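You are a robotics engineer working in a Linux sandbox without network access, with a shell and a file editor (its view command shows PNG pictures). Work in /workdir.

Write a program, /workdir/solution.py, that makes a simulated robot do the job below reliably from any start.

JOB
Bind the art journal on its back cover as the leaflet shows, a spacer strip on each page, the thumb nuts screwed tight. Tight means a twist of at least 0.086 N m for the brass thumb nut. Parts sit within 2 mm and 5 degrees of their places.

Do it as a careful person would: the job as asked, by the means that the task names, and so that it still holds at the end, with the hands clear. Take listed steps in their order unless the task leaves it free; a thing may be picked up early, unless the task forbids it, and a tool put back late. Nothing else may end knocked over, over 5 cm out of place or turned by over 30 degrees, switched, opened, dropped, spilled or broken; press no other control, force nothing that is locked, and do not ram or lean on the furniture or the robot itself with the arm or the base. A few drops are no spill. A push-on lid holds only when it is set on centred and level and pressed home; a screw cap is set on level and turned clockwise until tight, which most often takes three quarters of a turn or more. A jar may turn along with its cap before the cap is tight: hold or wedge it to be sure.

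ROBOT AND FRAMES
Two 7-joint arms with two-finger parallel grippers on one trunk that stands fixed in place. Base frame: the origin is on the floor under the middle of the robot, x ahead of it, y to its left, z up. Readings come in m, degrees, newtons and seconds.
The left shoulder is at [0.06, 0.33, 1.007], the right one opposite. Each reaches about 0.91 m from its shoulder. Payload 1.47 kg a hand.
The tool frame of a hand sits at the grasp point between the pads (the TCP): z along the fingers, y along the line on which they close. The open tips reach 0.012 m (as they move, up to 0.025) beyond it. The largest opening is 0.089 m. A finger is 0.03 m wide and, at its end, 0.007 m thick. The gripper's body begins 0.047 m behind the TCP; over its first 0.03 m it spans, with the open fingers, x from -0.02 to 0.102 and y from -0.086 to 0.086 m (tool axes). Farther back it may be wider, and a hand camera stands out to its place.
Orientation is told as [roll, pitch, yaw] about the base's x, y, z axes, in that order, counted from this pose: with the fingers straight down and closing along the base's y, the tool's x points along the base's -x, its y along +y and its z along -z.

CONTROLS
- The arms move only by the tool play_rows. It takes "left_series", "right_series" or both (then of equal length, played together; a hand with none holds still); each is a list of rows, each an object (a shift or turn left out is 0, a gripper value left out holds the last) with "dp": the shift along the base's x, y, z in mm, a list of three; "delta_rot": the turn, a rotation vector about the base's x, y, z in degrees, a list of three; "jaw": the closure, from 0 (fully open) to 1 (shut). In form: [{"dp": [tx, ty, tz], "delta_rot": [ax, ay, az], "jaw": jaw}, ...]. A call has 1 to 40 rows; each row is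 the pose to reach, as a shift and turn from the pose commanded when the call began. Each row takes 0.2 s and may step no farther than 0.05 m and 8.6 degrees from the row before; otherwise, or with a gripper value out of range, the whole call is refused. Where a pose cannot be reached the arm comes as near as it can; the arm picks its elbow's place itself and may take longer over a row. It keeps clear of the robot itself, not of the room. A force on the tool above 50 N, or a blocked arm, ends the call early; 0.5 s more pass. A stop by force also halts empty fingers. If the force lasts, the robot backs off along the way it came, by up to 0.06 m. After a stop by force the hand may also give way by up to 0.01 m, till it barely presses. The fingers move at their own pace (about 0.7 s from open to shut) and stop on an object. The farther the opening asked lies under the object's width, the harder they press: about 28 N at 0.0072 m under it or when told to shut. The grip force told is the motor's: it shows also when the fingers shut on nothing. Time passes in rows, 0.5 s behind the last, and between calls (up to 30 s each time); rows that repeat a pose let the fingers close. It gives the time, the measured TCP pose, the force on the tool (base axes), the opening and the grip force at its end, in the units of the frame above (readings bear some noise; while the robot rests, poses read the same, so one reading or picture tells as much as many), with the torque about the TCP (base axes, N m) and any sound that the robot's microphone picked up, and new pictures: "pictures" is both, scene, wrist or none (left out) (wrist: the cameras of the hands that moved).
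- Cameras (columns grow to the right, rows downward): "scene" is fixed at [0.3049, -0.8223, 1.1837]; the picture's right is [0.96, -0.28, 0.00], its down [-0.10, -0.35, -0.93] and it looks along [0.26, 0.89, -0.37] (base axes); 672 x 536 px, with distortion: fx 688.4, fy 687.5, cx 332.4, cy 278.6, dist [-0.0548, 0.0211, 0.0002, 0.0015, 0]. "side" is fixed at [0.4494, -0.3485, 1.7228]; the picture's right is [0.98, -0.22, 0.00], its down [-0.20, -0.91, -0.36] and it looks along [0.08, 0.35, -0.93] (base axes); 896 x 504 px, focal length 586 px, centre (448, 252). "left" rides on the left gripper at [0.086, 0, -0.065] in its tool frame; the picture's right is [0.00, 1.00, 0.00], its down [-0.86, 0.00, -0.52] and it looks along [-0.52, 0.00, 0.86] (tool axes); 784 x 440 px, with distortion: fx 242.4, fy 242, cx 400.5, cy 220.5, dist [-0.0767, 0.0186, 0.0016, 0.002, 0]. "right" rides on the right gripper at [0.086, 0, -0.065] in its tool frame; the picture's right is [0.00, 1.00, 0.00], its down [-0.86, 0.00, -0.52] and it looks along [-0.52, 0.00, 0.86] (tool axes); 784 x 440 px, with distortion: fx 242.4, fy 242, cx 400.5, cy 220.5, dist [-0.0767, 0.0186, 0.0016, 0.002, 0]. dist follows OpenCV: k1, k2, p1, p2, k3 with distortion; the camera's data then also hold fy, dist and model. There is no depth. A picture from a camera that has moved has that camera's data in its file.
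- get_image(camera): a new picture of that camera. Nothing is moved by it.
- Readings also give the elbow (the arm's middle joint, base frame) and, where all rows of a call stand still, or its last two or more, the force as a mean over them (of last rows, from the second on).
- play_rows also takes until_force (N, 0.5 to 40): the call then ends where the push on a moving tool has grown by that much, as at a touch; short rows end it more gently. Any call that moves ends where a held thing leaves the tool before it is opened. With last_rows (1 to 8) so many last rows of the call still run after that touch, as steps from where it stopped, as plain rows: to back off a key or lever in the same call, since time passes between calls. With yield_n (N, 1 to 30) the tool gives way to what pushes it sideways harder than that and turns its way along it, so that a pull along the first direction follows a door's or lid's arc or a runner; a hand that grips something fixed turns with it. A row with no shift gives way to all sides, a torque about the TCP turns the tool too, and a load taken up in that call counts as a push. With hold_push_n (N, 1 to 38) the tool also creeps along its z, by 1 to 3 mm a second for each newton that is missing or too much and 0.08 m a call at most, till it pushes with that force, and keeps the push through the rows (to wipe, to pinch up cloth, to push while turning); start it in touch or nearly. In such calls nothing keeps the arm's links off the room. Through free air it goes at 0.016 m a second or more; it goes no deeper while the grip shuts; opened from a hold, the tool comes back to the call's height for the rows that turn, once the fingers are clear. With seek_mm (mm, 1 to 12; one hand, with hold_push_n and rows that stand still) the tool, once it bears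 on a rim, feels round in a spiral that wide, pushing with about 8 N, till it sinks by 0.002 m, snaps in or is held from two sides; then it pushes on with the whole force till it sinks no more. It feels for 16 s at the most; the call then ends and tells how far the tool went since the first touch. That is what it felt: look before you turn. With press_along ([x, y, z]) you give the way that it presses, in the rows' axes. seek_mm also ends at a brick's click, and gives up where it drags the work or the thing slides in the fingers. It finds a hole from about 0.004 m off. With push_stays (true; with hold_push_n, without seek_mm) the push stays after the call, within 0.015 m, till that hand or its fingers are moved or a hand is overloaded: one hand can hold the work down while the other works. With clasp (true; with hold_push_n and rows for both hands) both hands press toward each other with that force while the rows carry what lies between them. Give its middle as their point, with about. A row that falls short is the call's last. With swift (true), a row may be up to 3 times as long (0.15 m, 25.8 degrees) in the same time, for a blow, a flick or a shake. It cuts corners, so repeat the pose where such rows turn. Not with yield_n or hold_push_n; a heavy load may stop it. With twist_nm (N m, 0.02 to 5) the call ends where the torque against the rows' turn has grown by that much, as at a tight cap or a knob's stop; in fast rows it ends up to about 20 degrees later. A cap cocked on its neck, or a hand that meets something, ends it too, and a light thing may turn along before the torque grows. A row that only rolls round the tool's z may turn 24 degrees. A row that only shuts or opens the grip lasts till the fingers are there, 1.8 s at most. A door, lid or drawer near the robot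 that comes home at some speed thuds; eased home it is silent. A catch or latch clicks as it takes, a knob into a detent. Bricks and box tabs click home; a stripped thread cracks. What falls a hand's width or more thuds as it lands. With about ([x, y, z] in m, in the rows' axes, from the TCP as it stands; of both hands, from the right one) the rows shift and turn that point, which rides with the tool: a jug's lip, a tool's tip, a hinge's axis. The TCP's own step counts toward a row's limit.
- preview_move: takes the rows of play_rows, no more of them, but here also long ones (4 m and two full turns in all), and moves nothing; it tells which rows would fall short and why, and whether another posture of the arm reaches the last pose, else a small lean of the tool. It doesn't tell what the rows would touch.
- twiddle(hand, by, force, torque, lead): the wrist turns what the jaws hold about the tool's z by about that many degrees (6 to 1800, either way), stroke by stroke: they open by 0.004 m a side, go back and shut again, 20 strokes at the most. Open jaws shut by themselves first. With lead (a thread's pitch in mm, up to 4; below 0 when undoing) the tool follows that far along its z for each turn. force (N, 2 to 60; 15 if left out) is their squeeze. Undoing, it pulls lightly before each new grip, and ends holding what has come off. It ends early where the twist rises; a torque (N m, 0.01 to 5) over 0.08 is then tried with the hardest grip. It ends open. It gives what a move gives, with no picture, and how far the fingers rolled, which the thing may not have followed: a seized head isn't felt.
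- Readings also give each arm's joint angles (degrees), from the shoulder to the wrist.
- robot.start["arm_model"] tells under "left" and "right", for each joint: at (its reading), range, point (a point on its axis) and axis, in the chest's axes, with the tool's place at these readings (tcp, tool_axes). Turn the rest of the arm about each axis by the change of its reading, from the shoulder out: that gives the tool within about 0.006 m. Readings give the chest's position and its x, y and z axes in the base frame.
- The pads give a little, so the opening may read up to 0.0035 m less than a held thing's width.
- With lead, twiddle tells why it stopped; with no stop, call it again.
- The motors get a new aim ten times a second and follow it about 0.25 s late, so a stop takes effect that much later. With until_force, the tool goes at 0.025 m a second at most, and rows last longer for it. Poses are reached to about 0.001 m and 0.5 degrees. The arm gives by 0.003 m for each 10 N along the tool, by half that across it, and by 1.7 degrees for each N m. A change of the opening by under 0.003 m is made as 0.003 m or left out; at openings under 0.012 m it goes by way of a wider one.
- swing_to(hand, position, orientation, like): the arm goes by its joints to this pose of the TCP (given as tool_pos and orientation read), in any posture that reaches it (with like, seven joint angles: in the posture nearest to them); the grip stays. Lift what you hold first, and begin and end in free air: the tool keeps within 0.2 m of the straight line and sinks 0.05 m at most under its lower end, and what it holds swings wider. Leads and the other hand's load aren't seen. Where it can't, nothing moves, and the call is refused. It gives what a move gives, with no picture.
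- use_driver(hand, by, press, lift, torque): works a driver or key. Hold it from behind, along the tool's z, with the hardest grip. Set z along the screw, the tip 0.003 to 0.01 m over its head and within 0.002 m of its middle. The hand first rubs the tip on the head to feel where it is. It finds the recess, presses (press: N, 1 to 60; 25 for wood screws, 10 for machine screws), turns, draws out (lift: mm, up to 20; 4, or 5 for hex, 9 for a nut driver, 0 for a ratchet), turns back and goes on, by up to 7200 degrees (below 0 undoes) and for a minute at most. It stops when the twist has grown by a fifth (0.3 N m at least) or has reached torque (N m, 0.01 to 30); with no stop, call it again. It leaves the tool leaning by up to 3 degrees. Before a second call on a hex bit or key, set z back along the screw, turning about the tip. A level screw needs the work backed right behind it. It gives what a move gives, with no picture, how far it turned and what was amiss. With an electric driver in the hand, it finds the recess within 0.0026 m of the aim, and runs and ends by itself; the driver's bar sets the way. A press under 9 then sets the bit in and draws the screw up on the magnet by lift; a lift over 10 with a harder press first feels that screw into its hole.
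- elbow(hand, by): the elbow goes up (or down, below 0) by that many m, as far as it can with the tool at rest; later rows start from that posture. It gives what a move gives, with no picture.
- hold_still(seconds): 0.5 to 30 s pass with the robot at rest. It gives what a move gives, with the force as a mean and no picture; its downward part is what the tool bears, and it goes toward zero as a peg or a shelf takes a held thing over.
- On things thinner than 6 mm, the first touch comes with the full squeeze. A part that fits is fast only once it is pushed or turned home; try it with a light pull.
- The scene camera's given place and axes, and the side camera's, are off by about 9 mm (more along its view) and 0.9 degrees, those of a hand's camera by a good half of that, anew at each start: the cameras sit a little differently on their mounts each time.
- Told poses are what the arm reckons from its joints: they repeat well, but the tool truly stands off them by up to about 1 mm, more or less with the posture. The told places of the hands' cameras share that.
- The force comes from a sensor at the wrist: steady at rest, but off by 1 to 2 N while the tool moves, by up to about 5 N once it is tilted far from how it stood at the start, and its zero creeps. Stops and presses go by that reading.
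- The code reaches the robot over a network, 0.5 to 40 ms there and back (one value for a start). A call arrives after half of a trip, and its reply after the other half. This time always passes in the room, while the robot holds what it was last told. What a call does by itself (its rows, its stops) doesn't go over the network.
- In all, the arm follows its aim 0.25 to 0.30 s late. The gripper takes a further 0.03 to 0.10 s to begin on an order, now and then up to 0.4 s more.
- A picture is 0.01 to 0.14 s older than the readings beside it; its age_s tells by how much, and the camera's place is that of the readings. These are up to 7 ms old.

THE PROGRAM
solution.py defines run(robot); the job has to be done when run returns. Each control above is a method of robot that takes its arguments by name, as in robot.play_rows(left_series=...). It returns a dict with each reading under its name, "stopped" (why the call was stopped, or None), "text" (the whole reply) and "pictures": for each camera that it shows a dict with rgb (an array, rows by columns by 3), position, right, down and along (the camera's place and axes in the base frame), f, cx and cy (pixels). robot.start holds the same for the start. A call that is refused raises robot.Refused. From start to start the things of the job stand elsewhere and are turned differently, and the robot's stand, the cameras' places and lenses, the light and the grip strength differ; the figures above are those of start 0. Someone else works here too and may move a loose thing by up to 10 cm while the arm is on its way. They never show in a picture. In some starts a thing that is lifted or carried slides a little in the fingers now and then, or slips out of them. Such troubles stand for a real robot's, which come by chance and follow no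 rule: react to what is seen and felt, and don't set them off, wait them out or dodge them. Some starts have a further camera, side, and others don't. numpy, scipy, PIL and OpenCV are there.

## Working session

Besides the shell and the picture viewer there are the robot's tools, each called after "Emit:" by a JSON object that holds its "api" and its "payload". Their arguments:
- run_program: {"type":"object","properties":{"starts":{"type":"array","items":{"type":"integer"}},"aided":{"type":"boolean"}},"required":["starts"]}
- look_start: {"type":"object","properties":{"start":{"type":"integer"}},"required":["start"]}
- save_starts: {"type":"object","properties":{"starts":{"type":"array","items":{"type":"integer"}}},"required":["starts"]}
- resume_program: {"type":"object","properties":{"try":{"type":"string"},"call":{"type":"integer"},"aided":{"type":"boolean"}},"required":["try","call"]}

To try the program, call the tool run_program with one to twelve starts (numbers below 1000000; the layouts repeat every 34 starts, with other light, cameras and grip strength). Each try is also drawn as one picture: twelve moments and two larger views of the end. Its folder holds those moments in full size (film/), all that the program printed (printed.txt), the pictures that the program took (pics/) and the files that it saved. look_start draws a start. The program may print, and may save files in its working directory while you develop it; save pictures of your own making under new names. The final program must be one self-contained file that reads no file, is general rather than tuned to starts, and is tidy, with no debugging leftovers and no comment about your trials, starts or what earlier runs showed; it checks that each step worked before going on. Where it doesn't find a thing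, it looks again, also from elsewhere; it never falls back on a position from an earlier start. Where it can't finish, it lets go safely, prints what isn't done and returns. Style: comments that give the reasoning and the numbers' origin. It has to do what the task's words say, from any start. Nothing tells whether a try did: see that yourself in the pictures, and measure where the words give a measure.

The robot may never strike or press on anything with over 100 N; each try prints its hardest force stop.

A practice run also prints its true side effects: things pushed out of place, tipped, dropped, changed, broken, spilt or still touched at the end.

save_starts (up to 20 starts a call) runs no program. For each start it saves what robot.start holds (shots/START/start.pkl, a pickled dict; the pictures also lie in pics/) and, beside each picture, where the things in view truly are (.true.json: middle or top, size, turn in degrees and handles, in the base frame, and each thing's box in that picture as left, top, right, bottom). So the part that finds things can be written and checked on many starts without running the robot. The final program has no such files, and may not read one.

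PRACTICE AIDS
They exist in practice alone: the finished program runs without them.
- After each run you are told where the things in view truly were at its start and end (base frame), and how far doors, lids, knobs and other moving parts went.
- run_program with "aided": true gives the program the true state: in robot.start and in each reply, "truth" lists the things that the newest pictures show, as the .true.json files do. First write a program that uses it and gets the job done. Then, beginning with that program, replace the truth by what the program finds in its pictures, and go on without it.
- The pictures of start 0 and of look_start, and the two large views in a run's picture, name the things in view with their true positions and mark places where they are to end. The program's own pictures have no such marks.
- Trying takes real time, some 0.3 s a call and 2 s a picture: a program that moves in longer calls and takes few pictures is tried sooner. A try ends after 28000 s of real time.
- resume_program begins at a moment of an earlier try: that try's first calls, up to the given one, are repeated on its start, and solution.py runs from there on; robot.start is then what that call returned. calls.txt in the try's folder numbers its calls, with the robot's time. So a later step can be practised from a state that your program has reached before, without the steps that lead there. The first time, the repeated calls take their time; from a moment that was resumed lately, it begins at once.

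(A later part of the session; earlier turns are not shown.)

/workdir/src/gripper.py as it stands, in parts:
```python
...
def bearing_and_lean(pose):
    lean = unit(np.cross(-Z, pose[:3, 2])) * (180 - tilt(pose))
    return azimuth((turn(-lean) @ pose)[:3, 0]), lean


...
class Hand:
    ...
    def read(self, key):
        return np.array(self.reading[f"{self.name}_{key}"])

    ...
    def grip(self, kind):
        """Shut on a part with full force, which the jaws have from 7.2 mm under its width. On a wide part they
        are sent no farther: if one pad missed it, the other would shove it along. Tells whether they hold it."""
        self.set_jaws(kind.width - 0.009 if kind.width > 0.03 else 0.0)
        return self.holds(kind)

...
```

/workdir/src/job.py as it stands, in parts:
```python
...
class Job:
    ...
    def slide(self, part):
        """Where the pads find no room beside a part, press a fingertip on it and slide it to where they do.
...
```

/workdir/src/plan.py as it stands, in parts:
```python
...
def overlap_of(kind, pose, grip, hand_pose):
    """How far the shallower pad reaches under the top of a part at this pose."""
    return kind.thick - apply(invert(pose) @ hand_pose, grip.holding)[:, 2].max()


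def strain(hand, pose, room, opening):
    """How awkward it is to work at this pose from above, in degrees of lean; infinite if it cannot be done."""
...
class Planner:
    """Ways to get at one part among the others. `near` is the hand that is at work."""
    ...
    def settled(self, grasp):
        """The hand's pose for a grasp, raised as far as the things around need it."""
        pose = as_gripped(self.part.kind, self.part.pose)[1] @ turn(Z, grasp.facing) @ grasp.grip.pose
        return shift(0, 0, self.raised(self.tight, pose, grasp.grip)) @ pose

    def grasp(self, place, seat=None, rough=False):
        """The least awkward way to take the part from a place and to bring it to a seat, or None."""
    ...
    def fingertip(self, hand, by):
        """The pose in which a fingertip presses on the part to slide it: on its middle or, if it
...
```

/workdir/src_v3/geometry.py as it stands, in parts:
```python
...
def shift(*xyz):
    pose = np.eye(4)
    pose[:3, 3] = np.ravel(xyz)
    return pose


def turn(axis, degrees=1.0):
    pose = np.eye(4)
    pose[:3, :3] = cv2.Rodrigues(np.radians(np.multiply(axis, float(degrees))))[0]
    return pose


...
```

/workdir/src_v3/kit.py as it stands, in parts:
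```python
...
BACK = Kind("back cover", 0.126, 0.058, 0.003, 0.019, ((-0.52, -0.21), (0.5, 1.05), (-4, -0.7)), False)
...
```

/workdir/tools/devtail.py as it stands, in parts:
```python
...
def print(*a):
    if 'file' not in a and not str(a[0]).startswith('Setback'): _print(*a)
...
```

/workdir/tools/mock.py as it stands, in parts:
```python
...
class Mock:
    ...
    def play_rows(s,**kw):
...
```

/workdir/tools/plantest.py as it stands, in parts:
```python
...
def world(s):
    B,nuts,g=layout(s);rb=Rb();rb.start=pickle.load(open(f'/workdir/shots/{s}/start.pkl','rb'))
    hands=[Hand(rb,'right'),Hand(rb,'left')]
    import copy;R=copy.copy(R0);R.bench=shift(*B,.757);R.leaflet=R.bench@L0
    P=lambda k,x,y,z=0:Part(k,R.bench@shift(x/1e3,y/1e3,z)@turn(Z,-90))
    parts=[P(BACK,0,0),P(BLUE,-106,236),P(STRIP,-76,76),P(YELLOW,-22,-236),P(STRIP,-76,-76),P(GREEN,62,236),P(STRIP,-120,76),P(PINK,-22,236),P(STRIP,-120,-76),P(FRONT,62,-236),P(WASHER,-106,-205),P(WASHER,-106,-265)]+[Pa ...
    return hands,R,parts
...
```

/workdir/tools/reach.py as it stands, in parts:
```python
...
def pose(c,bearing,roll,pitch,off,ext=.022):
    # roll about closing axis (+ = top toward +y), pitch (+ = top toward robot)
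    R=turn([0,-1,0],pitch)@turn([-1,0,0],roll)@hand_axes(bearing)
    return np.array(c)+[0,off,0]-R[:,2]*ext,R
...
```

```bash
cd /workdir; cat > tools/hard.py <<'E'
src=open('/workdir/tools/plantest.py').read().split("if __name__")[0];exec(src)
def case(s,idx,x,y,z,tx=0,ty=0,nstack=0):
    hands,R,parts=world(s);p=parts[idx];h=.003
    for q in parts[1:idx]:
        if not q.kind.round: q.pose=parts[0].pose@shift(0,BACK.spine-q.kind.spine,h);h+=q.kind.thick
    p.pose=R.bench@shift(x/1e3,y/1e3,(z-757)/1e3)@turn(Z,-90)@turn(Y,-tx)@turn(X,ty)
    PL=Planner(hands,hands[1],R,parts,p);t0=time.time();g=PL.grasp(p.pose,rough=True);t1=time.time()
    o='%d %s (%d,%d,%d) t%d,%d: '%(s,p.kind.name[:5],x,y,z,tx,ty)
    if g: o+='%s r%d p%d o%d c%d ov%.1f'%(g.hand.name[0],g.grip.roll,round(np.degrees(np.arcsin(g.grip.pose[2,1]))),g.grip.offset*1e3,g.cost,1e3*overlap_of(p.kind,p.pose,g.grip,PL.settled(g)))
    by=PL.slide();t2=time.time();hd=hands[int(y>0)];f=PL.fingertip(hd,by);b,l=bearing_and_lean(f)
    print(o,'| slide',(by[:2]*1e3).round(),'bearing %.0f lean %.0f'%(b,np.linalg.norm(l)),'strain %.0f'%strain(hd,f,R,.004),'t %.1f %.1f'%(t1-t0,t2-t1))
for c in [(11,1,-90,236,755.5,0,-14),(22,1,-84,236,755.5,0,-15),(11,3,-2,0,771,0,14),(11,5,76,233,757),(22,5,36,236,758.5,0,-3),(16,2,-46,43,749),(16,2,-46,0,749),(16,4,-44,-28,752,3,0),(5,9,-18,-17,781,0,5),(11,1,-4,2,777,0,40),(11,1,-16,20,760),(23,7,-16,-20,776),(11,10,-21,-56,784),(11,10,-40,-56,752,0,25),(11,10,0,-76,749),(11,12,42,10,749)]: case(*c)
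E
python3 tools/hard.py; cat > solution.py <<'E'
def run(robot):
    rows=[{"dp":[0,3*i,0]} for i in range(1,4)]
    for kw in (dict(hold_push_n=3, press_along=[0,0,-1], until_force=7), dict(hold_push_n=3, press_along=[0,0,-1]), dict(hold_push_n=3, until_force=7), dict(hold_push_n=3, press_along=[0,0,-1], yield_n=5)):
        try:
            r=robot.play_rows(left_series=rows, **kw); print(kw, r['left_tool_pos'], r['time'], r['stopped'], r['text'].split('\n')[-1][:200])
        except robot.Refused as e: print(kw, 'REFUSED', e)
E
```

```text
11 blue  (-90,236,755) t0,-14: l r0 p0 o0 c98 ov1.0 | slide [ 0. 60.] bearing -90 lean 0 strain 0 t 0.7 3.1
22 blue  (-84,236,755) t0,-15:  | slide [ 0. 60.] bearing -90 lean 0 strain 0 t 0.9 3.0
11 yello (-2,0,771) t0,14: l r8 p-4 o-10 c133 ov1.7 | slide [-80.   0.] bearing 30 lean 16 strain 2 t 0.5 2.3
11 green (76,233,757) t0,0:  | slide [-42.  42.] bearing 30 lean 20 strain 4 t 0.3 0.8
22 green (36,236,758) t0,-3: l r0 p4 o0 c99 ov2.1 | slide [28. 28.] bearing -90 lean 0 strain 0 t 0.7 4.5
16 space (-46,43,749) t0,0: l r0 p0 o-45 c80 ov2.0 | slide [-17.  17.] bearing -90 lean 0 strain 0 t 0.8 3.4
16 space (-46,0,749) t0,0:  | slide [ 0. 80.] bearing 90 lean 12 strain 0 t 1.1 3.3
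16 space (-44,-28,752) t3,0:  | slide [-17. -17.] bearing 150 lean 8 strain 2 t 1.1 3.2
5 front (-18,-17,781) t0,5: r r0 p4 o10 c103 ov3.3 | slide [-57.  57.] bearing 90 lean 0 strain 0 t 0.8 3.9
11 blue  (-4,2,777) t0,40:  | slide [-80.   0.] bearing -30 lean 8 strain 4 t 0.0 0.0
11 blue  (-16,20,760) t0,0: l r8 p0 o-45 c185 ov-0.9 | slide [ 0. 60.] bearing -30 lean 8 strain 2 t 0.6 3.4
23 pink  (-16,-20,776) t0,0: r r0 p0 o10 c83 ov1.4 | slide [-60.   0.] bearing 90 lean 0 strain 0 t 0.5 2.8
11 washe (-21,-56,784) t0,0: r r8 p0 o0 c68 ov1.6 | slide [-42.  42.] bearing 30 lean 8 strain 2 t 0.9 36.5
11 washe (-40,-56,752) t0,25:  | slide [-40.   0.] bearing -30 lean 4 strain 9 t 0.1 0.4
11 washe (0,-76,749) t0,0:  | slide [-28. -28.] bearing -0 lean 12 strain 3 t 0.8 26.1
11 thumb (42,10,749) t0,0:  | slide [ 0. 80.] bearing -0 lean 20 strain 8 t 0.5 13.9
```

Emit:
{"api": "run_program", "payload": {"starts": [0], "aided": true}}

```text
start 0: the program ran to its end; ended at 5 s after 4 calls; force stops 0; side effects: none; picture: runs/017_start0/film.png
truly, at the start (base frame, m): blue page middle [0.542, 0.211, 0.76], turned -90.0 degrees; spacer strip middle [0.528, 0.051, 0.758], turned -90.0 degrees; yellow page middle [0.626, -0.261, 0.76], turned -90.0 degrees; spacer strip middle [0.528, -0.101, 0.758], turned -90.0 degrees; green page middle [0.71, 0.211, 0.76], turned -90.0 degrees; spacer strip middle [0.572, 0.051, 0.758], turned -90.0 degrees; pink page middle [0.626, 0.211, 0.76], turned -90.0 degrees; spacer strip middle [0.572, -0.101, 0.758], turned -90.0 degrees; front cover middle [0.71, -0.261, 0.758], turned -90.0 degrees; cream washer middle [0.542, -0.23, 0.758], turned -90.0 degrees; cream washer middle [0.542, -0.29, 0.758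], turned -90.0 degrees; brass thumb nut middle [0.717, -0.012, 0.755], turned -136.0 degrees; brass thumb nut middle [0.572, -0.326, 0.755], turned 106.0 degrees; binding board middle [0.626, -0.025, 0.75], turned -90.0 degrees; back cover middle [0.648, -0.025, 0.776], turned -90.0 degrees; letter y block middle [0.591, -0.403, 0.762], turned -90.0 degrees
truly, at the end (base frame, m): blue page middle [0.542, 0.211, 0.76], turned -90.0 degrees; spacer strip middle [0.528, 0.051, 0.758], turned -90.0 degrees; yellow page middle [0.626, -0.261, 0.76], turned -90.0 degrees; spacer strip middle [0.528, -0.101, 0.758], turned -90.0 degrees; green page middle [0.71, 0.211, 0.76], turned -90.0 degrees; spacer strip middle [0.572, 0.051, 0.758], turned -90.0 degrees; pink page middle [0.626, 0.211, 0.76], turned -90.0 degrees; spacer strip middle [0.572, -0.101, 0.758], turned -90.0 degrees; front cover middle [0.71, -0.261, 0.758], turned -90.0 degrees; cream washer middle [0.542, -0.23, 0.758], turned -90.0 degrees; cream washer middle [0.542, -0.29, 0.758], turned -90.0 degrees; brass thumb nut middle [0.717, -0.012, 0.755], turned -136.0 degrees; brass thumb nut middle [0.572, -0.326, 0.755], turned 106.0 degrees; letter y block middle [0.591, -0.403, 0.762], turned -90.0 degrees; binding board middle [0.626, -0.025, 0.75], turned -90.0 degrees; back cover middle [0.648, -0.025, 0.776], turned -90.0 degrees
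{'hold_push_n': 3, 'press_along': [0, 0, -1], 'until_force': 7} [0.4384, 0.1578, 1.0071] 1.2 None chest axes: [[1.0, 0.0, 0.0], [0.0, 1.0, 0.0], [0.0, 0.0, 1.0]]
{'hold_push_n': 3, 'press_along': [0, 0, -1]} [0.4379, 0.1671, 1.0035] 2.3 None chest axes: [[1.0, 0.0, 0.0], [0.0, 1.0, 0.0], [0.0, 0.0, 1.0]]
{'hold_push_n': 3, 'until_force': 7} [0.4382, 0.1761, 0.9999] 3.5 None chest axes: [[1.0, 0.0, 0.0], [0.0, 1.0, 0.0], [0.0, 0.0, 1.0]]
{'hold_push_n': 3, 'press_along': [0, 0, -1], 'yield_n': 5} [0.4387, 0.1848, 0.9956] 4.6 None chest axes: [[1.0, 0.0, 0.0], [0.0, 1.0, 0.0], [0.0, 0.0, 1.0]]
```

```bash
cd /workdir; ls; wc -l src/*; cat tools/build.py; cat tools/x6.py; cat tools/x6a.py
```

```text
pics
runs
shots
solution.py
src
src_v1
src_v2
src_v3
start0
tools
view
  137 src/camera.py
   77 src/geometry.py
  193 src/gripper.py
    9 src/head.py
  517 src/job.py
   34 src/kit.py
  210 src/plan.py
   85 src/room.py
   79 src/survey.py
  253 src/vision.py
 1594 total
import sys
parts=[open(f'/workdir/src/{f}.py').read().strip('\n') for f in('head','geometry','kit','gripper','camera','vision','survey','room','plan','job')]
s='\n\n\n'.join(parts)+'\n'
if '--dev' in sys.argv: s+=open('/workdir/tools/devtail.py').read()
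for a in sys.argv[1:]:
    if a.endswith('.py'): s+='\n\n'+open(a).read()
compile(s,'solution.py','exec');open('/workdir/solution.py','w').write(s);print(len(s.split('\n')),'lines')
# repeated injected drops at chosen or random places of the natural way; _PLAN is set by a file given after this one
_rs = np.random.default_rng(int(_tm.time() * 1e6) % 1000003)
_carry = Job.carry
def _natural(job, part, goal):
    b = invert(job.room.bench); a, e = apply(b, part.home[:3, 3])[:2], apply(b, (goal @ job.hold)[:3, 3])[:2]
    pts = np.array([a, (-.016, a[1]), (-.016, e[1]), e] if part.kind.width > .03 else [a, e])
    L = np.r_[0, np.cumsum(np.linalg.norm(np.diff(pts, axis=0), axis=1))]; t = np.clip(_rs.uniform(-.03, L[-1] + .02), 0, L[-1])
    return 1000 * np.array([np.interp(t, L, pts[:, k]) for k in (0, 1)]) + _rs.normal(0, 1.5, 2)
def _xcarry(job, part, goal):
    if _sys._getframe(1).f_code.co_name == 'offer' and getattr(part, 'todo', None):
        at = part.todo.pop(0); part.tries = 0; h = job.hand
        at = _natural(job, part, goal) if at is None else np.array(at)
        held = goal @ job.hold; g = shift(apply(job.room.bench, np.r_[at / 1000, 0]) * (1, 1, 0) - held[:3, 3] * (1, 1, 0)) @ goal
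        if h.spare_reach(job.room.cruising(g, hand_points(h.opening))) > .002:
            _carry(job, part, g); _log('DROP', part.kind.name, '%.0f %.0f' % tuple(at)); o = h.opening
            h.play([h.aim] * 2, part.kind.width + 0.008); h.play([h.aim] * 2, o)
            raise Setback('dropped')
    _carry(job, part, goal)
Job.carry = _xcarry
class _GiveUp(Exception): pass
def _limit(job):
    place = job.place
    def limited(part, post):
        if not hasattr(part, 'todo'): part.todo, part.tries = list(_todo(job, part)), 0
        part.tries += 1
        if part.tries > 8: raise _GiveUp
        place(part, post)
    job.place = limited
def _add(job, kind, post):
    part = min((p for p in job.loose if p.kind is kind), key=lambda p: np.linalg.norm(p.pose[:3, 3] - (job.hand or job.hands[0]).shoulder))
    while True:
        try:
            job.place(part, post); job.loose.remove(part); job.stack.append(part); _log('DONE', kind.name, len(job.stack) - 1); return
        except (Setback, job.robot.Refused) as e:
            if not isinstance(e, Setback): _log('!! SETBACK refused', e)
            job.empty_hand(part)
def _run(robot):
    job = Job(robot); job.survey(); _limit(job); tighten = job.tighten
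    try:
        for done, kind in _steps(job):
            job.tighten = tighten if done == 12 else lambda nut: None
            _add(job, kind, POSTS[done % 2] if kind.round else 0.0)
    except _GiveUp: _log('GAVE UP', kind.name)
    job.park()
_CAP = 1000
def _mode(job): return {(648, 75): 0, (698, 25): 1, (748, 25): 2, (698, -125): 3}.get(tuple(int(round((v - o) / 50) * 50 + o) for v, o in zip(job.room.bench[:2, 3] * 1000, (48, 25))), 4)
def _steps(job):
    _log('MODE', _mode(job))
    return list(enumerate(STEPS)) if _mode(job) < 4 else [(9, WASHER), (11, NUT), (10, WASHER), (12, NUT)]
def _todo(job, part):
    m = _mode(job)
    if part.kind is BLUE: return [[(-16, 10), (-82, 236), (-16, 130)], [(-84, 236), (-30, 236), (-5, 0)], [(-16, 20), (-80, 236)], [(-6, 0), (-16, 110), (-55, 236)]][m]
    if part.kind is STRIP: return [[(-46, 0), (0, 20)], [(-46, 43), (-30, 20)], [(-46, 10)], [(-44, -20), (8, 0)]][m]
    if part.kind is YELLOW: return [(-16, -30), (-16, -125)]
    return [None] * 4
_fp = Job.free_places
Job.free_places = lambda job, part: _fp(job, part) if _mode(job) < 4 else [job.room.bench @ shift(-.02, y, -REST) @ turn(Z, h) for y in (-.12, .12) for h in (0, 180)]
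```

```bash
cd /workdir; cat src/head.py src/geometry.py src/kit.py src/gripper.py
```

```text
from collections import namedtuple
from functools import cache, cached_property
from itertools import combinations, product

import cv2
import numpy as np
from scipy.ndimage import binary_fill_holes
from scipy.optimize import least_squares
from scipy.spatial.transform import Rotation as Rot
# ---------------------------------------------------------------------------------------------
# Poses are 4 x 4 matrices in the base frame; lengths in m, angles in degrees.
# ---------------------------------------------------------------------------------------------
X, Y, Z = np.eye(3)


def unit(v):
    return v / np.maximum(np.linalg.norm(v, axis=-1, keepdims=True), 1e-12)


def wrap(degrees):
    return (degrees + 180.0) % 360.0 - 180.0


def azimuth(v):
    return np.degrees(np.arctan2(v[..., 1], v[..., 0]))


def ramp(value, zero, one):
    return np.clip((value - zero) / (one - zero), 0.0, 1.0)


def shift(*xyz):
    pose = np.eye(4)
    pose[:3, 3] = np.ravel(xyz)
    return pose


def turn(axis, degrees=1.0):
    pose = np.eye(4)
    pose[:3, :3] = cv2.Rodrigues(np.radians(np.multiply(axis, float(degrees))))[0]
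    return pose


def turn_between(start, end):
    return Rot.from_matrix(end[:3, :3] @ start[:3, :3].T).as_rotvec(degrees=True)


def apply(pose, points):
    return points @ pose[:3, :3].T + pose[:3, 3]


def invert(pose):
    return np.linalg.inv(pose)


def tilt(pose):
    return np.degrees(np.arccos(np.clip(pose[2, 2], -1, 1)))


def level(pose):
    return shift(pose[:3, 3]) @ turn(Z, azimuth(pose[:3, 0]))


def unrolled(pose):
    """The pose turned about its x until its y is level."""
    return pose @ turn(X, -np.degrees(np.arctan2(pose[2, 1], pose[2, 2])))


def distance(a, b):
    return np.linalg.norm(a[:3, 3] - b[:3, 3])


def placed(poses, points):
    """The points under each of many poses."""
    return np.einsum("nij,mj->nmi", poses[:, :3, :3], points) + poses[:, None, :3, 3]


def circle(radius, z, count=48):
    angles = np.linspace(0, 2 * np.pi, count, endpoint=False)
    return np.c_[radius * np.cos(angles), radius * np.sin(angles), np.full(count, z)]


def corners_of(length, width, height, is_round=False):
    if is_round:
        return np.r_[circle(width / 2, height), circle(width / 2, 0)]
    return np.array(list(product((-0.5, 0.5), (-0.5, 0.5), (0, 1)))) * (length, width, height)
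# ---------------------------------------------------------------------------------------------
# The kit. Sizes are the parts' own, in m. A part's frame sits at the middle of its underside,
# x along its length, y toward the spine, z up; `spine` is how far its holes lie off the middle.
# A tint is (log red/green, log blue/green, log green) against the pale board in the same picture,
# which cancels light and colour cast; the bounds are drawn halfway to the next colour on the table.
# ---------------------------------------------------------------------------------------------
Kind = namedtuple("Kind", "name length width thick spine tint round")
BACK = Kind("back cover", 0.126, 0.058, 0.003, 0.019, ((-0.52, -0.21), (0.5, 1.05), (-4, -0.7)), False)
FRONT = BACK._replace(name="front cover")
BLUE = Kind("blue page", 0.120, 0.055, 0.0023, 0.0185, ((-3, -0.5), (0.42, 3), (-3, 1)), False)
YELLOW = BLUE._replace(name="yellow page", tint=((-0.25, 0.28), (-6, -0.55), (-1.6, 1)))
GREEN = BLUE._replace(name="green page", tint=((-3, -0.25), (-0.9, -0.05), (-3, 1)))
PINK = BLUE._replace(name="pink page", tint=((0.2, 3), (0.33, 3), (-3, 1)))
STRIP = Kind("spacer strip", 0.120, 0.015, 0.003, 0.0, ((0.075, 0.25), (-0.09, 0.13), (-2.2, -0.15)), False)
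WASHER = Kind("washer", 0.019, 0.019, 0.003, 0.0, ((-0.28, -0.055), (0.11, 0.45), (-1.3, 1)), True)
NUT = Kind("thumb nut", 0.018, 0.018, 0.010, 0.0, ((-0.25, 0.8), (-3, -0.3), (-3, 1)), True)
PAGES = (BLUE, YELLOW, GREEN, PINK)
GOLD = ((-0.22, 0.18), (-3, -0.3), (-3, 1))    # a nut's top; its wall mirrors the reddish wood
PALE = ((-0.08, 0.065), (-0.11, 0.12), (-1.2, 0.4))   # the boards, as against the orange table

# The leaflet's steps 2 to 12, from the back cover up.
STEPS = (BLUE, STRIP, YELLOW, STRIP, GREEN, STRIP, PINK, STRIP, FRONT, WASHER, WASHER, NUT, NUT)

HOLE = 0.006          # the holes' diameter; the posts are 5 mm thick and 3.2 mm at the tip
POSTS = (-0.042, 0.042)
POST_TOP = 0.038      # above the back cover's underside
SHOULDER = 0.0295     # here the thin threaded tip ends in a flat step
CHAMFER = 0.00045     # on a washer's rim
NUT_SINKS = 0.003     # a nut slips this far over the tip before its thread begins
PITCH = 0.0008
ART = 0.003           # the collage on a page and the dome on a nut stand this much higher at most
REST = 0.008          # the parts and the back cover lie this high above the board, on small rests
BOARD = 0.009         # the board's thickness
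LEAFLET = (0.420, 0.297)   # A3
# ---------------------------------------------------------------------------------------------
# The hands. A hand's pose is thought of as the bearing of its camera from the TCP (0 is away
# from the robot) with the fingers straight down, followed by a lean about a level axis.
# ---------------------------------------------------------------------------------------------
WIDEST = 0.089
DOWN = turn(X, 180)          # fingers down, camera at bearing 0
TOLD_ZERO = turn(Y, 180)     # the pose that orientations are told from


def tip_length(opening):
    """How far the fingertips reach beyond the TCP (found by touch): they swing on a linkage."""
    return np.interp(opening, [0, 0.018, 0.036, 0.055, 0.071, 0.089], [0.0245, 0.0254, 0.0247, 0.0222, 0.0187, 0.0124])


def hand_bodies(opening):
    """Corners of the convex bodies that a hand's own camera sees, in the tool frame: pads, links, palm."""
    tip, half = tip_length(opening), opening / 2
    pad = [(x, half + y, tip - z) for x in (-0.015, 0.015) for y, z in ((0, 0), (0.006, 0), (0, 0.038), (0.012, 0.038))]
    link = [(x, y, z) for x in (-0.014, 0.014)
            for y, z in ((half + 0.004, tip - 0.035), (half + 0.022, tip - 0.040), (0.012, -0.065), (0.066 + 0.45 * half, -0.065))]
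    palm = [(x * wide, y, z) for x in (-1, 1) for y in (-0.055, 0.055) for wide, z in ((0.026, -0.047), (0.031, -0.07))]
    return [np.array(body) * (1, side, 1) for body in (pad, link) for side in (1, -1)] + [np.array(palm)]


@cache
def hand_points(opening):
    """Points about 5 mm apart on those bodies, on the camera, on the box at the hand's back and on the wrist."""
    boxes = [((0.070, 0.104), (-0.015, 0.015), (-0.047, -0.082)), ((-0.063, -0.03), (-0.02, 0.02), (-0.075, -0.115))]
    points = np.vstack([np.linspace(a, b, 2 + int(np.linalg.norm(a - b) / 0.005))
                        for body in hand_bodies(opening) + [np.array(list(product(*box))) for box in boxes]
                        for a, b in combinations(body, 2) if np.sum(abs(a - b) > 1e-6) <= 2])
    wrist = [circle(0.045, z, 16) for z in np.linspace(-0.10, -0.28, 7)]
    return np.vstack([points[np.unique(np.round(points / 0.003), axis=0, return_index=True)[1]], *wrist])


def hand_pose(position, bearing, lean=(0, 0, 0)):
    return shift(position) @ turn(lean) @ turn(Z, bearing) @ DOWN


def bearing_and_lean(pose):
    lean = unit(np.cross(-Z, pose[:3, 2])) * (180 - tilt(pose))
    return azimuth((turn(-lean) @ pose)[:3, 0]), lean


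def glide(start, end, step=0.04):
    """Poses along the straight way, `step` m and 8 degrees apart at most (a row may take 50 mm and 8.6).

    The camera never swings through bearing 180, where the last joint has its stop.
    """
    a, b = (np.r_[pose[:3, 3], np.hstack(bearing_and_lean(pose))] for pose in (start, end))
    count = max(np.linalg.norm((b - a)[:3]) / step, (abs(b[3] - a[3]) + np.linalg.norm((b - a)[4:])) / 8, 1)
    return [hand_pose(v[:3], v[3], v[4:]) for v in np.linspace(a, b, int(np.ceil(count)) + 1)[1:]]


class Hand:
    def __init__(self, robot, name):
        self.robot, self.name, self.reading = robot, name, robot.start
        self.side = 1 if name == "left" else -1
        arm = robot.start["arm_model"][name]
        shoulder, elbow, wrist = (np.array(arm["point"][joint]) for joint in (0, 3, 4))
        self.shoulder = shoulder + robot.start["chest position"]
        self.arm_length = np.linalg.norm(elbow - shoulder) + np.linalg.norm(wrist - elbow)
        along = self.measured[:3, 2]
        self.wrist_behind = (arm["tcp"] - wrist) @ along
        self.wrist_beside = np.linalg.norm(np.cross(arm["tcp"] - wrist, along))
        self.aim, self.readings_taken = self.measured, 1
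        self.opening = WIDEST
        self.mount, self.board_tint = np.zeros(6), None
        # Out of the other arm's way: at shoulder height, a forearm ahead and a little outward.
        self.parking = hand_pose(self.shoulder + (0.45, 0.16 * self.side, 0), -90 * self.side)

    def read(self, key):
        return np.array(self.reading[f"{self.name}_{key}"])

    @property
    def measured(self):
        pose = shift(self.read("tool_pos"))
        pose[:3, :3] = Rot.from_euler("xyz", self.read("orientation"), degrees=True).as_matrix()
        return pose @ TOLD_ZERO

    @property
    def bearing(self):
        return bearing_and_lean(self.aim)[0]

    def holds(self, kind):
        """Whether the jaws, told to grip, stand as wide as this part; the pads give by up to 3.5 mm."""
        return self.opening < kind.width - 0.005 and -0.0035 < self.read("gripper_width") - kind.width < 0.002

    def unfold(self):
        """Go to the parking place with the elbow up and the joints in the middle of their ranges.
        From a posture with the elbow out, the first joint meets its stop on the way across the bench."""
        angles = Rot.from_matrix((self.parking @ TOLD_ZERO)[:3, :3]).as_euler("xyz", degrees=True)
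        self.reading = self.robot.swing_to(hand=self.name, position=list(self.parking[:3, 3]), orientation=list(angles),
                                           like=[0, 0, 0, 100, 0, 80, -90])
        self.follow(self.parking, self.reading["stopped"])

    def spare_reach(self, pose):
        """By how many m the arm is longer than this pose needs; below 0 it falls short.

        The wrist joint can lie anywhere on a circle round the tool's axis. A pose with the camera
        within 40 degrees of facing the shoulder is too near the last joint's stop and counts as out of reach.
        """
        outward = pose[:3, 3] - self.shoulder
        bearing = bearing_and_lean(pose)[0]
        if abs(bearing - azimuth(outward)) > 140 or abs(bearing) > 170:
            return -1.0
        along = outward @ pose[:3, 2] - self.wrist_behind
        across = np.linalg.norm(np.cross(outward, pose[:3, 2])) - self.wrist_beside
        return self.arm_length - np.hypot(along, across)

    def play(self, poses, opening=None, **options):
        """Go through the poses, a row each. Returns why the arm was stopped, or None."""
        for first in range(0, len(poses), 40):
            chunk = poses[first:first + 40]
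            rows = [{"dp": list(1000 * (pose[:3, 3] - self.aim[:3, 3])), "delta_rot": list(turn_between(self.aim, pose))}
                    for pose in chunk]
            if opening is not None:
                self.opening = min(opening, WIDEST)
                rows[0]["jaw"] = 1 - self.opening / WIDEST
            self.reading = self.robot.play_rows(**{f"{self.name}_series": rows}, **options)
            self.follow(chunk[-1], self.reading["stopped"])
            if self.reading["stopped"] or distance(self.aim, chunk[-1]) > 0.01:
                return self.reading["stopped"] or "it fell short"
        return None

    def follow(self, goal, stopped):
        """Keep track of the commanded pose, which the rows count from and no reading tells.

        A move ends some 0.4 mm off it at random, so readings are averaged in; where the robot
        itself has changed the aim, the average starts anew.
        """
        measured = self.measured
        off, turned = measured[:3, 3] - goal[:3, 3], turn_between(goal, measured)
        astray = stopped or np.linalg.norm(off) > 0.0025 or np.linalg.norm(turned) > 1.5
        self.readings_taken = 1 if astray else min(self.readings_taken + 1, 8)
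        self.aim = turn(turned / self.readings_taken) @ goal
        self.aim[:3, 3] = goal[:3, 3] + off / self.readings_taken

    def move(self, pose, opening=None, step=0.04, **options):
        return self.play(glide(self.aim, pose, step), opening, **options)

    def rise(self, by, **options):
        return self.move(shift(0, 0, by) @ self.aim, **options)

    def sink(self, pose):
        """Go down to a pose until something is touched, slowly enough to stop within a mm. Returns the height left."""
        self.move(pose, step=0.0015, until_force=3)
        return self.measured[2, 3] - pose[2, 3]

    def seek(self, goal):
        """From a touch above the goal, let the robot feel round for a hole and follow it down. Returns the height left.
        If the part were free already, it would feel round at the bottom instead; so it first has to bear a push."""
        light = self.read("wrist_force")[2]
        self.rise(-0.002)
        if self.read("wrist_force")[2] > light + 1:
            self.play([self.aim] * 2, hold_push_n=3, seek_mm=2.5, press_along=[0, 0, -1])
            self.follow(self.measured, True)
        return self.sink(shift(0, 0, goal[2, 3] - self.aim[2, 3]) @ self.aim)

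    def rub_down(self, goal, enough):
        """Sink toward the goal; while more than `enough` is left, spiral out from the touch and in again, to find a hole
        too shallow for seek(). The arm gives 0.3 mm for each N, so this presses with 3 to 5 N. The
        book is dragged along within its play, so the spiral is wider than a hole's. Returns the height left."""
        height = self.sink(goal)
        touch = shift(0, 0, height) @ goal
        spiral = [shift(0.0024 * out * np.cos(0.9 * row), 0.0024 * out * np.sin(0.9 * row), -0.0009 - 0.0007 * out) @ touch
                  for row, out in enumerate(1 - abs(np.linspace(-0.9, 1, 40)))]
        for _ in range(4):
            if height > enough:
                self.play(spiral, until_force=9)
                height = self.sink(goal)
        return height

    def set_jaws(self, opening):
        return self.play([self.aim] * 2, opening)

    def grip(self, kind):
        """Shut on a part with full force, which the jaws have from 7.2 mm under its width. On a wide part they
        are sent no farther: if one pad missed it, the other would shove it along. Tells whether they hold it."""
        self.set_jaws(kind.width - 0.009 if kind.width > 0.03 else 0.0)
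        return self.holds(kind)

    def view(self, picture):
        bodies = [apply(self.measured, body) for body in hand_bodies(self.read("gripper_width"))]
        return View(picture, bodies, self.mount, self.board_tint)

    def rest(self):
        self.reading = self.robot.hold_still(seconds=0.5)

    def look(self):
        """A picture with the arm at rest: pictures are older than the pose told with them."""
        self.rest()
        return self.view(self.robot.get_image(camera=self.name)["pictures"][self.name])
```

```bash
cd /workdir; cat src/job.py | head -330
```

```text
# ---------------------------------------------------------------------------------------------
# The job.
# ---------------------------------------------------------------------------------------------
# Places from which the left hand looks over its half of the bench (the right one mirrors them):
# TCP from the bench's middle, bearing, lean. The wide spread of bearings settles the camera's mount.
LOOKOUTS = (((-0.07, 0.16, 0.17), -120, (0, -12)), ((-0.04, 0.20, 0.115), -135, (0, 0)),
            ((-0.06, 0.15, 0.115), -90, (0, 0)), ((-0.06, 0.23, 0.115), -60, (-18, 0)),
            ((-0.06, 0.20, 0.115), 0, (0, -18)), ((-0.06, 0.20, 0.115), 90, (0, 0)))
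ASIDES = ((0, 0, 0), (-0.01, 0.09, 0.01), (-0.03, -0.08, 0.03))   # their shifts for a second and a third round
# Where a part is tried on the posts, in turn. A hole has 1.4 mm of play on a tip, and the aim is good to about 1 mm.
PECKS = 0.001 * np.array([(0, 0), (0, 2), (0, -2), (1.7, 1), (-1.7, -1), (1.7, -1), (-1.7, 1)])
# Twists in N m. The wrist's sensor wavers by some 0.03 while it turns, and the pads slip on a nut at 0.15 to 0.22.
SNUG = 0.125   # shows that a nut has come down
TIGHT = 0.18   # the last turn: twice what is asked


class Setback(Exception):
    """Something did not come off; looking again may mend it."""


class Job:
    def __init__(self, robot):
        self.robot = robot
        self.hands = [Hand(robot, "right"), Hand(robot, "left")]
        self.hand = None      # the hand that is over the bench
        self.hold = None      # the pose, in its tool frame, of what it holds
        self.book_seen_by = None   # the hand that has measured the book since it was last touched
        self.room = None
        self.loose, self.stack = [], []

    # ----- Finding the things -----

    def first_look(self):
        pictures = self.robot.start["pictures"]
        views = [View(pictures[name]) for name in ("scene", "side") if name in pictures]
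        views += [hand.view(pictures[hand.name]) for hand in self.hands]
        for hand in self.hands:
            hand.unfold()
        for bearing in (-90, -20, None):
            bench = find_bench(views)
            if bench is not None or bearing is None:
                return bench
            for hand in self.hands:
                hand.move(hand_pose(hand.shoulder + (0.42, -0.12 * hand.side, 0.03), bearing * hand.side))
                views.append(hand.look())
                hand.move(hand.parking)

    def look_round(self, hand, middle, aside):
        self.call(hand)
        views = []
        for place, bearing, (roll, pitch) in LOOKOUTS:
            place = middle + np.multiply(np.add(place, aside), (1, hand.side, 1))
            hand.move(hand_pose(place, bearing * hand.side, (roll * hand.side, pitch, 0)), WIDEST)
            views.append(hand.look())
        return views

    def survey(self):
        bench = self.first_look()
        if bench is None:
            raise Setback("the kit was not found")
        views, spots = {hand: [] for hand in self.hands}, {}
        for aside in ASIDES:
            for hand in self.hands:
                views[hand] += self.look_round(hand, bench[:3, 3], aside)
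                if hand not in spots and (calibrated := calibrate(views[hand])):
                    hand.mount, spots[hand] = calibrated
                    hand.board_tint = np.median([view.find_board_tint() for view in views[hand]], axis=0)
                    for view in views[hand]:
                        view.remount(hand.mount)
                        view.board = hand.board_tint
            if len(spots) == 2 and self.take_stock(sum(views.values(), []), np.vstack(list(spots.values())), bench):
                return
        raise Setback("not all of the kit was found")

    def take_stock(self, views, spots, bench):
        plane = shift(*bench[:2, 3], find_level(spots, bench)) @ turn(Z, -90)
        score, pose = search(views, BACK, plane, (0.1, 0.1), swing=45, cell=0.002)[0]
        pose = level(fit_outline(views, BACK, pose, (0.003, 0.003, 0.0005, 0.1, 0.1, 2)).pose)
        back, bench = Part(BACK, spine_side(views, BACK, pose)), pose @ turn(Z, 90)
        leaflet = find_leaflet(spots, bench)
        self.stack, self.loose = [back], []
        for kind in dict.fromkeys(STEPS):
            drops = (REST, REST + BOARD) if kind is NUT else (0.0,)
            found = find_parts(views, kind, bench, self.stack + self.loose, drops)[:STEPS.count(kind)]
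            self.loose += [Part(kind, spine_side(views, kind, self.refined(views, kind, pose))) for _, pose in found]
        if score < 0.3 or leaflet is None or len(self.loose) < len(STEPS):
            return False
        self.room = Room(views, bench, leaflet)
        return True

    @staticmethod
    def refined(views, kind, pose):
        showing = [view for view in views if view.share(kind.tint, apply(pose, circle(kind.width / 3, kind.thick))) > 0.2]
        near = sorted(showing or views, key=lambda view: np.linalg.norm(view.origin - pose[:3, 3]))[:4]
        fit = fit_outline(near, kind, pose, (0.004, 0.004, 0.004, 0.1, 0.1, 2))
        return level(fit.pose) if is_sure(fit) else pose

    def others(self, part):
        return [other for other in self.stack + self.loose if other is not part]

    def look_at(self, point, bearing, height):
        """A view of a place, from as nearly above it as the arm at work can get."""
        hand = self.hand
        easy = apply(self.room.bench, np.array([-0.12, 0.15 * hand.side, height]))
        poses = [hand_pose(place, bearing) for place in np.linspace((*point[:2], easy[2]), easy, 30)]
        self.travel(next((pose for pose in poses if np.isfinite(strain(hand, pose, self.room, WIDEST))), poses[-1]), WIDEST)
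        return hand.look()

    def call_to(self, point):
        """Have a hand at work that gets to this place: the one on its side, unless it lies near the middle."""
        across = apply(invert(self.room.bench), point)[1]
        self.call(self.hand if self.hand and across * self.hand.side > -0.06 else self.hands[int(across > 0)])

    def look_about(self, point):
        """Views of a place from three sides."""
        self.call_to(point)
        return [self.look_at(point, bearing, 0.09) for bearing in np.copysign(90, self.hand.bearing) * np.array([1, 0, -1])]

    def find(self, part):
        """Look for a lost part where it was last known to be, and then all over the bench."""
        kind, bench = part.kind, self.room.bench
        twins = [other for other in self.others(part) if other.kind is kind and (kind.round or other in self.loose)]
        for aside in (None, *ASIDES):
            places = [part.pose]
            if aside is not None:
                views = sum((self.look_round(hand, bench[:3, 3], aside) for hand in self.hands), [])
                places = [pose for _, pose in find_parts(views, kind, bench, twins, (0.0, REST, REST + BOARD))[:2]]
            for place in places:
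                views = self.look_about(place[:3, 3])
                for view in views:
                    view.hide([apply(twin.pose, body_of(kind)) for twin in twins])
                pose = see_astray(views, kind, shift(*place[:2, 3], self.room.level))
                if pose is not None:
                    part.pose, part.lost = spine_side(views, kind, pose), False
                    return
        raise Setback(f"the {kind.name} cannot be found")

    def locate(self, part, views):
        """Measure a loose part in close views, before it is taken."""
        pose = see_near(views, part.kind, part.pose)
        if pose is None:
            part.lost = True
            raise Setback(f"the {part.kind.name} is not where it was")
        before, part.pose = part.pose, spine_side(views, part.kind, pose)
        if distance(before, part.pose) > 0.008 or before[:3, 0] @ part.pose[:3, 0] < 0:
            raise Setback(f"the {part.kind.name} lies otherwise than it did")

    def fit_book(self, views, moved):
        """Measure the book by its top sheets, given a guess of how it has moved. Tells whether they lie as they should."""
        sheets = [part for part in self.stack if not part.kind.round]
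        # A strip is too narrow to tell its own height, so the page under it comes first.
        sheets = sheets[-2:] if sheets[-1].kind is STRIP else sheets[-1:]
        places, sure = [], False
        for sheet, slack in zip(sheets, (0.002, 0.001)):
            fit = see_stacked(views, sheet.kind, moved @ sheet.pose, slack)
            sure = shows(views, sheet.kind, fit) and tilt(fit.pose) < 4
            if sure:
                moved = level(fit.pose) @ invert(sheet.pose)
                places.append(moved @ self.stack[0].pose)
        if sure:
            moved = level(np.mean(places, axis=0)) @ invert(self.stack[0].pose)
            for part in self.stack:
                part.pose = moved @ part.pose
        self.book_seen_by = self.hand if sure else None
        return sure

    def see_book(self):
        """Measure the book with the hand that is to work on it: it has play in its brackets, and each arm has
        its own small errors. One view confuses farther with lower, so there are two, about a quarter turn apart."""
        hand = self.hand
        views = [hand.look(), self.look_at(self.stack[0].pose[:3, 3], 0 if abs(hand.bearing) > 45 else -90 * hand.side, 0.07)]
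        return self.fit_book(views, np.eye(4))

    def find_book(self):
        """Look for a book that has been nudged, from three sides. Failing that too, it is taken to lie
        where it last did: the posts are felt for in any case."""
        sheet = [part for part in self.stack if part.kind.spine][-1]
        views = self.look_about(sheet.pose[:3, 3])
        _, place = search(views, sheet.kind, sheet.pose, (0.04, 0.04), swing=15)[0]
        for hidden in np.linspace(0, STRIP.width, 4):   # a strip may hide the page's spine
            if self.fit_book(views, place @ shift(0, hidden, 0) @ invert(sheet.pose)):
                return

    def seat(self, kind, post):
        """Where the next part is to lie."""
        height = sum(part.kind.thick for part in self.stack if not part.kind.round) + (WASHER.thick if kind is NUT else 0)
        return self.stack[0].pose @ shift(post, BACK.spine - kind.spine, height)

    def free_places(self, part):
        """Where a part can be laid down, the nearest to the robot first: on empty rests or, if it is round, between them."""
        kinds = (STRIP,) if part.kind is STRIP else (*PAGES, FRONT)
        homes = [other.home for other in self.stack + self.loose if other.kind in kinds]
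        free = [home for home in homes if not any(covers(kinds[-1], home, other.pose[:3, 3], 0.012) for other in self.others(part))]
        return [home @ shift(0, 0, -REST * part.kind.round) @ turn(Z, half)
                for home in sorted(free, key=lambda home: home[0, 3]) for half in (0, 180)]

    # ----- Moving about -----

    def call(self, hand):
        """One hand works at a time; the other waits out of its way."""
        if self.hand is not hand:
            self.park()
        self.hand = hand

    def park(self):
        if self.hand:
            if self.room:
                self.travel(self.hand.parking, WIDEST)
            self.hand.move(self.hand.parking, WIDEST)
            self.hand = None

    def travel(self, goal, opening=None, load=None):
        """Go up to cruising height and over to above the goal. `load` is the kind of part that is held."""
        hand = self.hand
        points = np.vstack([hand_points(hand.opening), hand_points(opening or hand.opening)]
                           + ([apply(self.hold, body_of(load))] if load else []))
        up = self.room.cruising(hand.aim, points, load)
        stopped = hand.move(up, step=0.015) if distance(up, hand.aim) > 0.002 else None
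        stopped = stopped or hand.play(self.room.way(hand, goal, points, load), opening)
        if stopped:
            raise Setback(f"the {hand.name} arm was stopped: {stopped}")

    # ----- Taking and laying down -----

    def planner(self, part):
        return Planner(self.hands, self.hand, self.room, self.stack + self.loose, part)

    def pick(self, part, grasp):
        """Look at the part from above and from close by, and take it."""
        hand, grip, kind, planner = grasp.hand, grasp.grip, part.kind, self.planner(part)
        self.travel(planner.settled(grasp), grip.opening)
        views = [hand.look()]
        self.locate(part, views)
        above = np.ptp(apply(part.pose, body_of(kind))[:, 2]) + 0.016
        hand.move(shift(0, 0, above) @ planner.settled(grasp), step=0.02)
        self.locate(part, views + [hand.look()])
        pose = planner.settled(grasp)
        part.missed.append(pose)
        part.lost = True
        # On a bare top the pads get hold only with their very tips, so they go on until they feel it,
        # to some 3 mm under the part.
        deeper = max(0.0, 0.0055 - overlap_of(kind, part.pose, grip, pose))
        if hand.sink(shift(0, 0, -deeper) @ pose) > 0.0055:
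            raise Setback(f"the fingers met something beside the {kind.name}")
        if not hand.grip(grip.kind):
            hand.set_jaws(grip.opening)
            raise Setback(f"the {kind.name} was not gripped")
        part.missed = []
        # The pads draw the part onto their middle line; along them it stays where it was seen.
        along, _, up = (grip.pose @ invert(hand.measured) @ as_gripped(kind, part.pose)[1])[:3, 3]
        self.hold = invert(grip.pose) @ shift(along, 0, up)

    def carry(self, part, goal):
        """Bring the held part to above the hand's goal."""
        try:
            self.travel(goal, load=part.kind)
        finally:
            part.pose = self.hand.measured @ self.hold

    def lay_down(self, part):
        """Lay the held part on the free place that is easiest to get at."""
        hand, opening = self.hand, part.kind.width + APPROACH
        places = [place @ turn(Z, by) for place in self.free_places(part) for by in range(0, 180, 15 if part.kind.round else 180)]
        place = min(places, key=lambda place: strain(hand, place @ invert(self.hold), self.room, opening) + 200 * place[0, 3])
        pose = place @ invert(self.hold)
        self.carry(part, pose)
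        hand.move(shift(0, 0, 0.015) @ pose, step=0.015)
        hand.sink(shift(0, 0, -REST) @ pose)
        part.pose, part.lost = place, hand.read("gripper_width") < part.kind.width - 0.007
        self.let_go(opening)

    def let_go(self, opening):
        self.hold = None
        self.hand.set_jaws(opening)

    def relay(self, part):
        """Move a part that lies aslant, or too far off for a true grip, to where it can be taken well."""
        planner = self.planner(part)
        for place in self.free_places(part) if planner.grasp(part.pose, rough=True) else []:
            if grasp := planner.grasp(part.pose, place, rough=True):
                self.call(grasp.hand)
                self.pick(part, grasp)
                return self.lay_down(part)
        self.slide(part)
        raise Setback(f"the {part.kind.name} had to be slid clear")

    def slide(self, part):
        """Where the pads find no room beside a part, press a fingertip on it and slide it to where they do.
        A pad sticks better than card does, and 3 N are half of what it takes to slide the board."""
        self.call_to(part.pose[:3, 3])
        hand, planner, part.missed = self.hand, self.planner(part), []
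        by = planner.slide()
        pose = planner.fingertip(hand, by)
        self.travel(pose, 0.004)
        self.book_seen_by, part.lost = None, True
        hand.move(shift(0, 0, 0.015) @ pose, step=0.01)
        hand.sink(shift(0, 0, -0.006) @ pose)
        hand.move(shift(by) @ hand.aim, step=0.003, hold_push_n=3, press_along=[0, 0, -1], until_force=7)
        hand.follow(hand.measured, True)
        hand.rise(0.005, opening=0.012)
        part.pose = shift(by) @ part.pose
        part.aimed_at.append(part.pose[:3, 3])

    # ----- The steps -----

    def bring(self, part, post):
        """Take a part and set it on its post or posts."""
        def plan():
            hides_book = covers(BACK, self.stack[0].pose, part.pose[:3, 3], 0.02) and not part.kind.round
            if not (part.lost or is_aslant(part.kind, part.pose) or hides_book):
                return self.planner(part).grasp(part.pose, seat)

        seat = self.seat(part.kind, post)
        grasp = plan()
        if not grasp:
            self.relay(part)
            grasp = plan()
        if not grasp:
            raise Setback(f"the {part.kind.name} cannot be brought to the book yet")
        self.call(grasp.hand)
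        if self.book_seen_by is not grasp.hand:
            self.travel(grasp.seat @ turn(Z, grasp.facing) @ grasp.grip.pose, WIDEST)
            if not self.see_book():
                self.find_book()
                self.call(grasp.hand)
            grasp = grasp._replace(seat=self.seat(part.kind, post) @ invert(seat) @ grasp.seat)
        self.pick(part, grasp)
        self.book_seen_by = None
        (self.set_on if part.kind is NUT else self.thread)(part, grasp)
```

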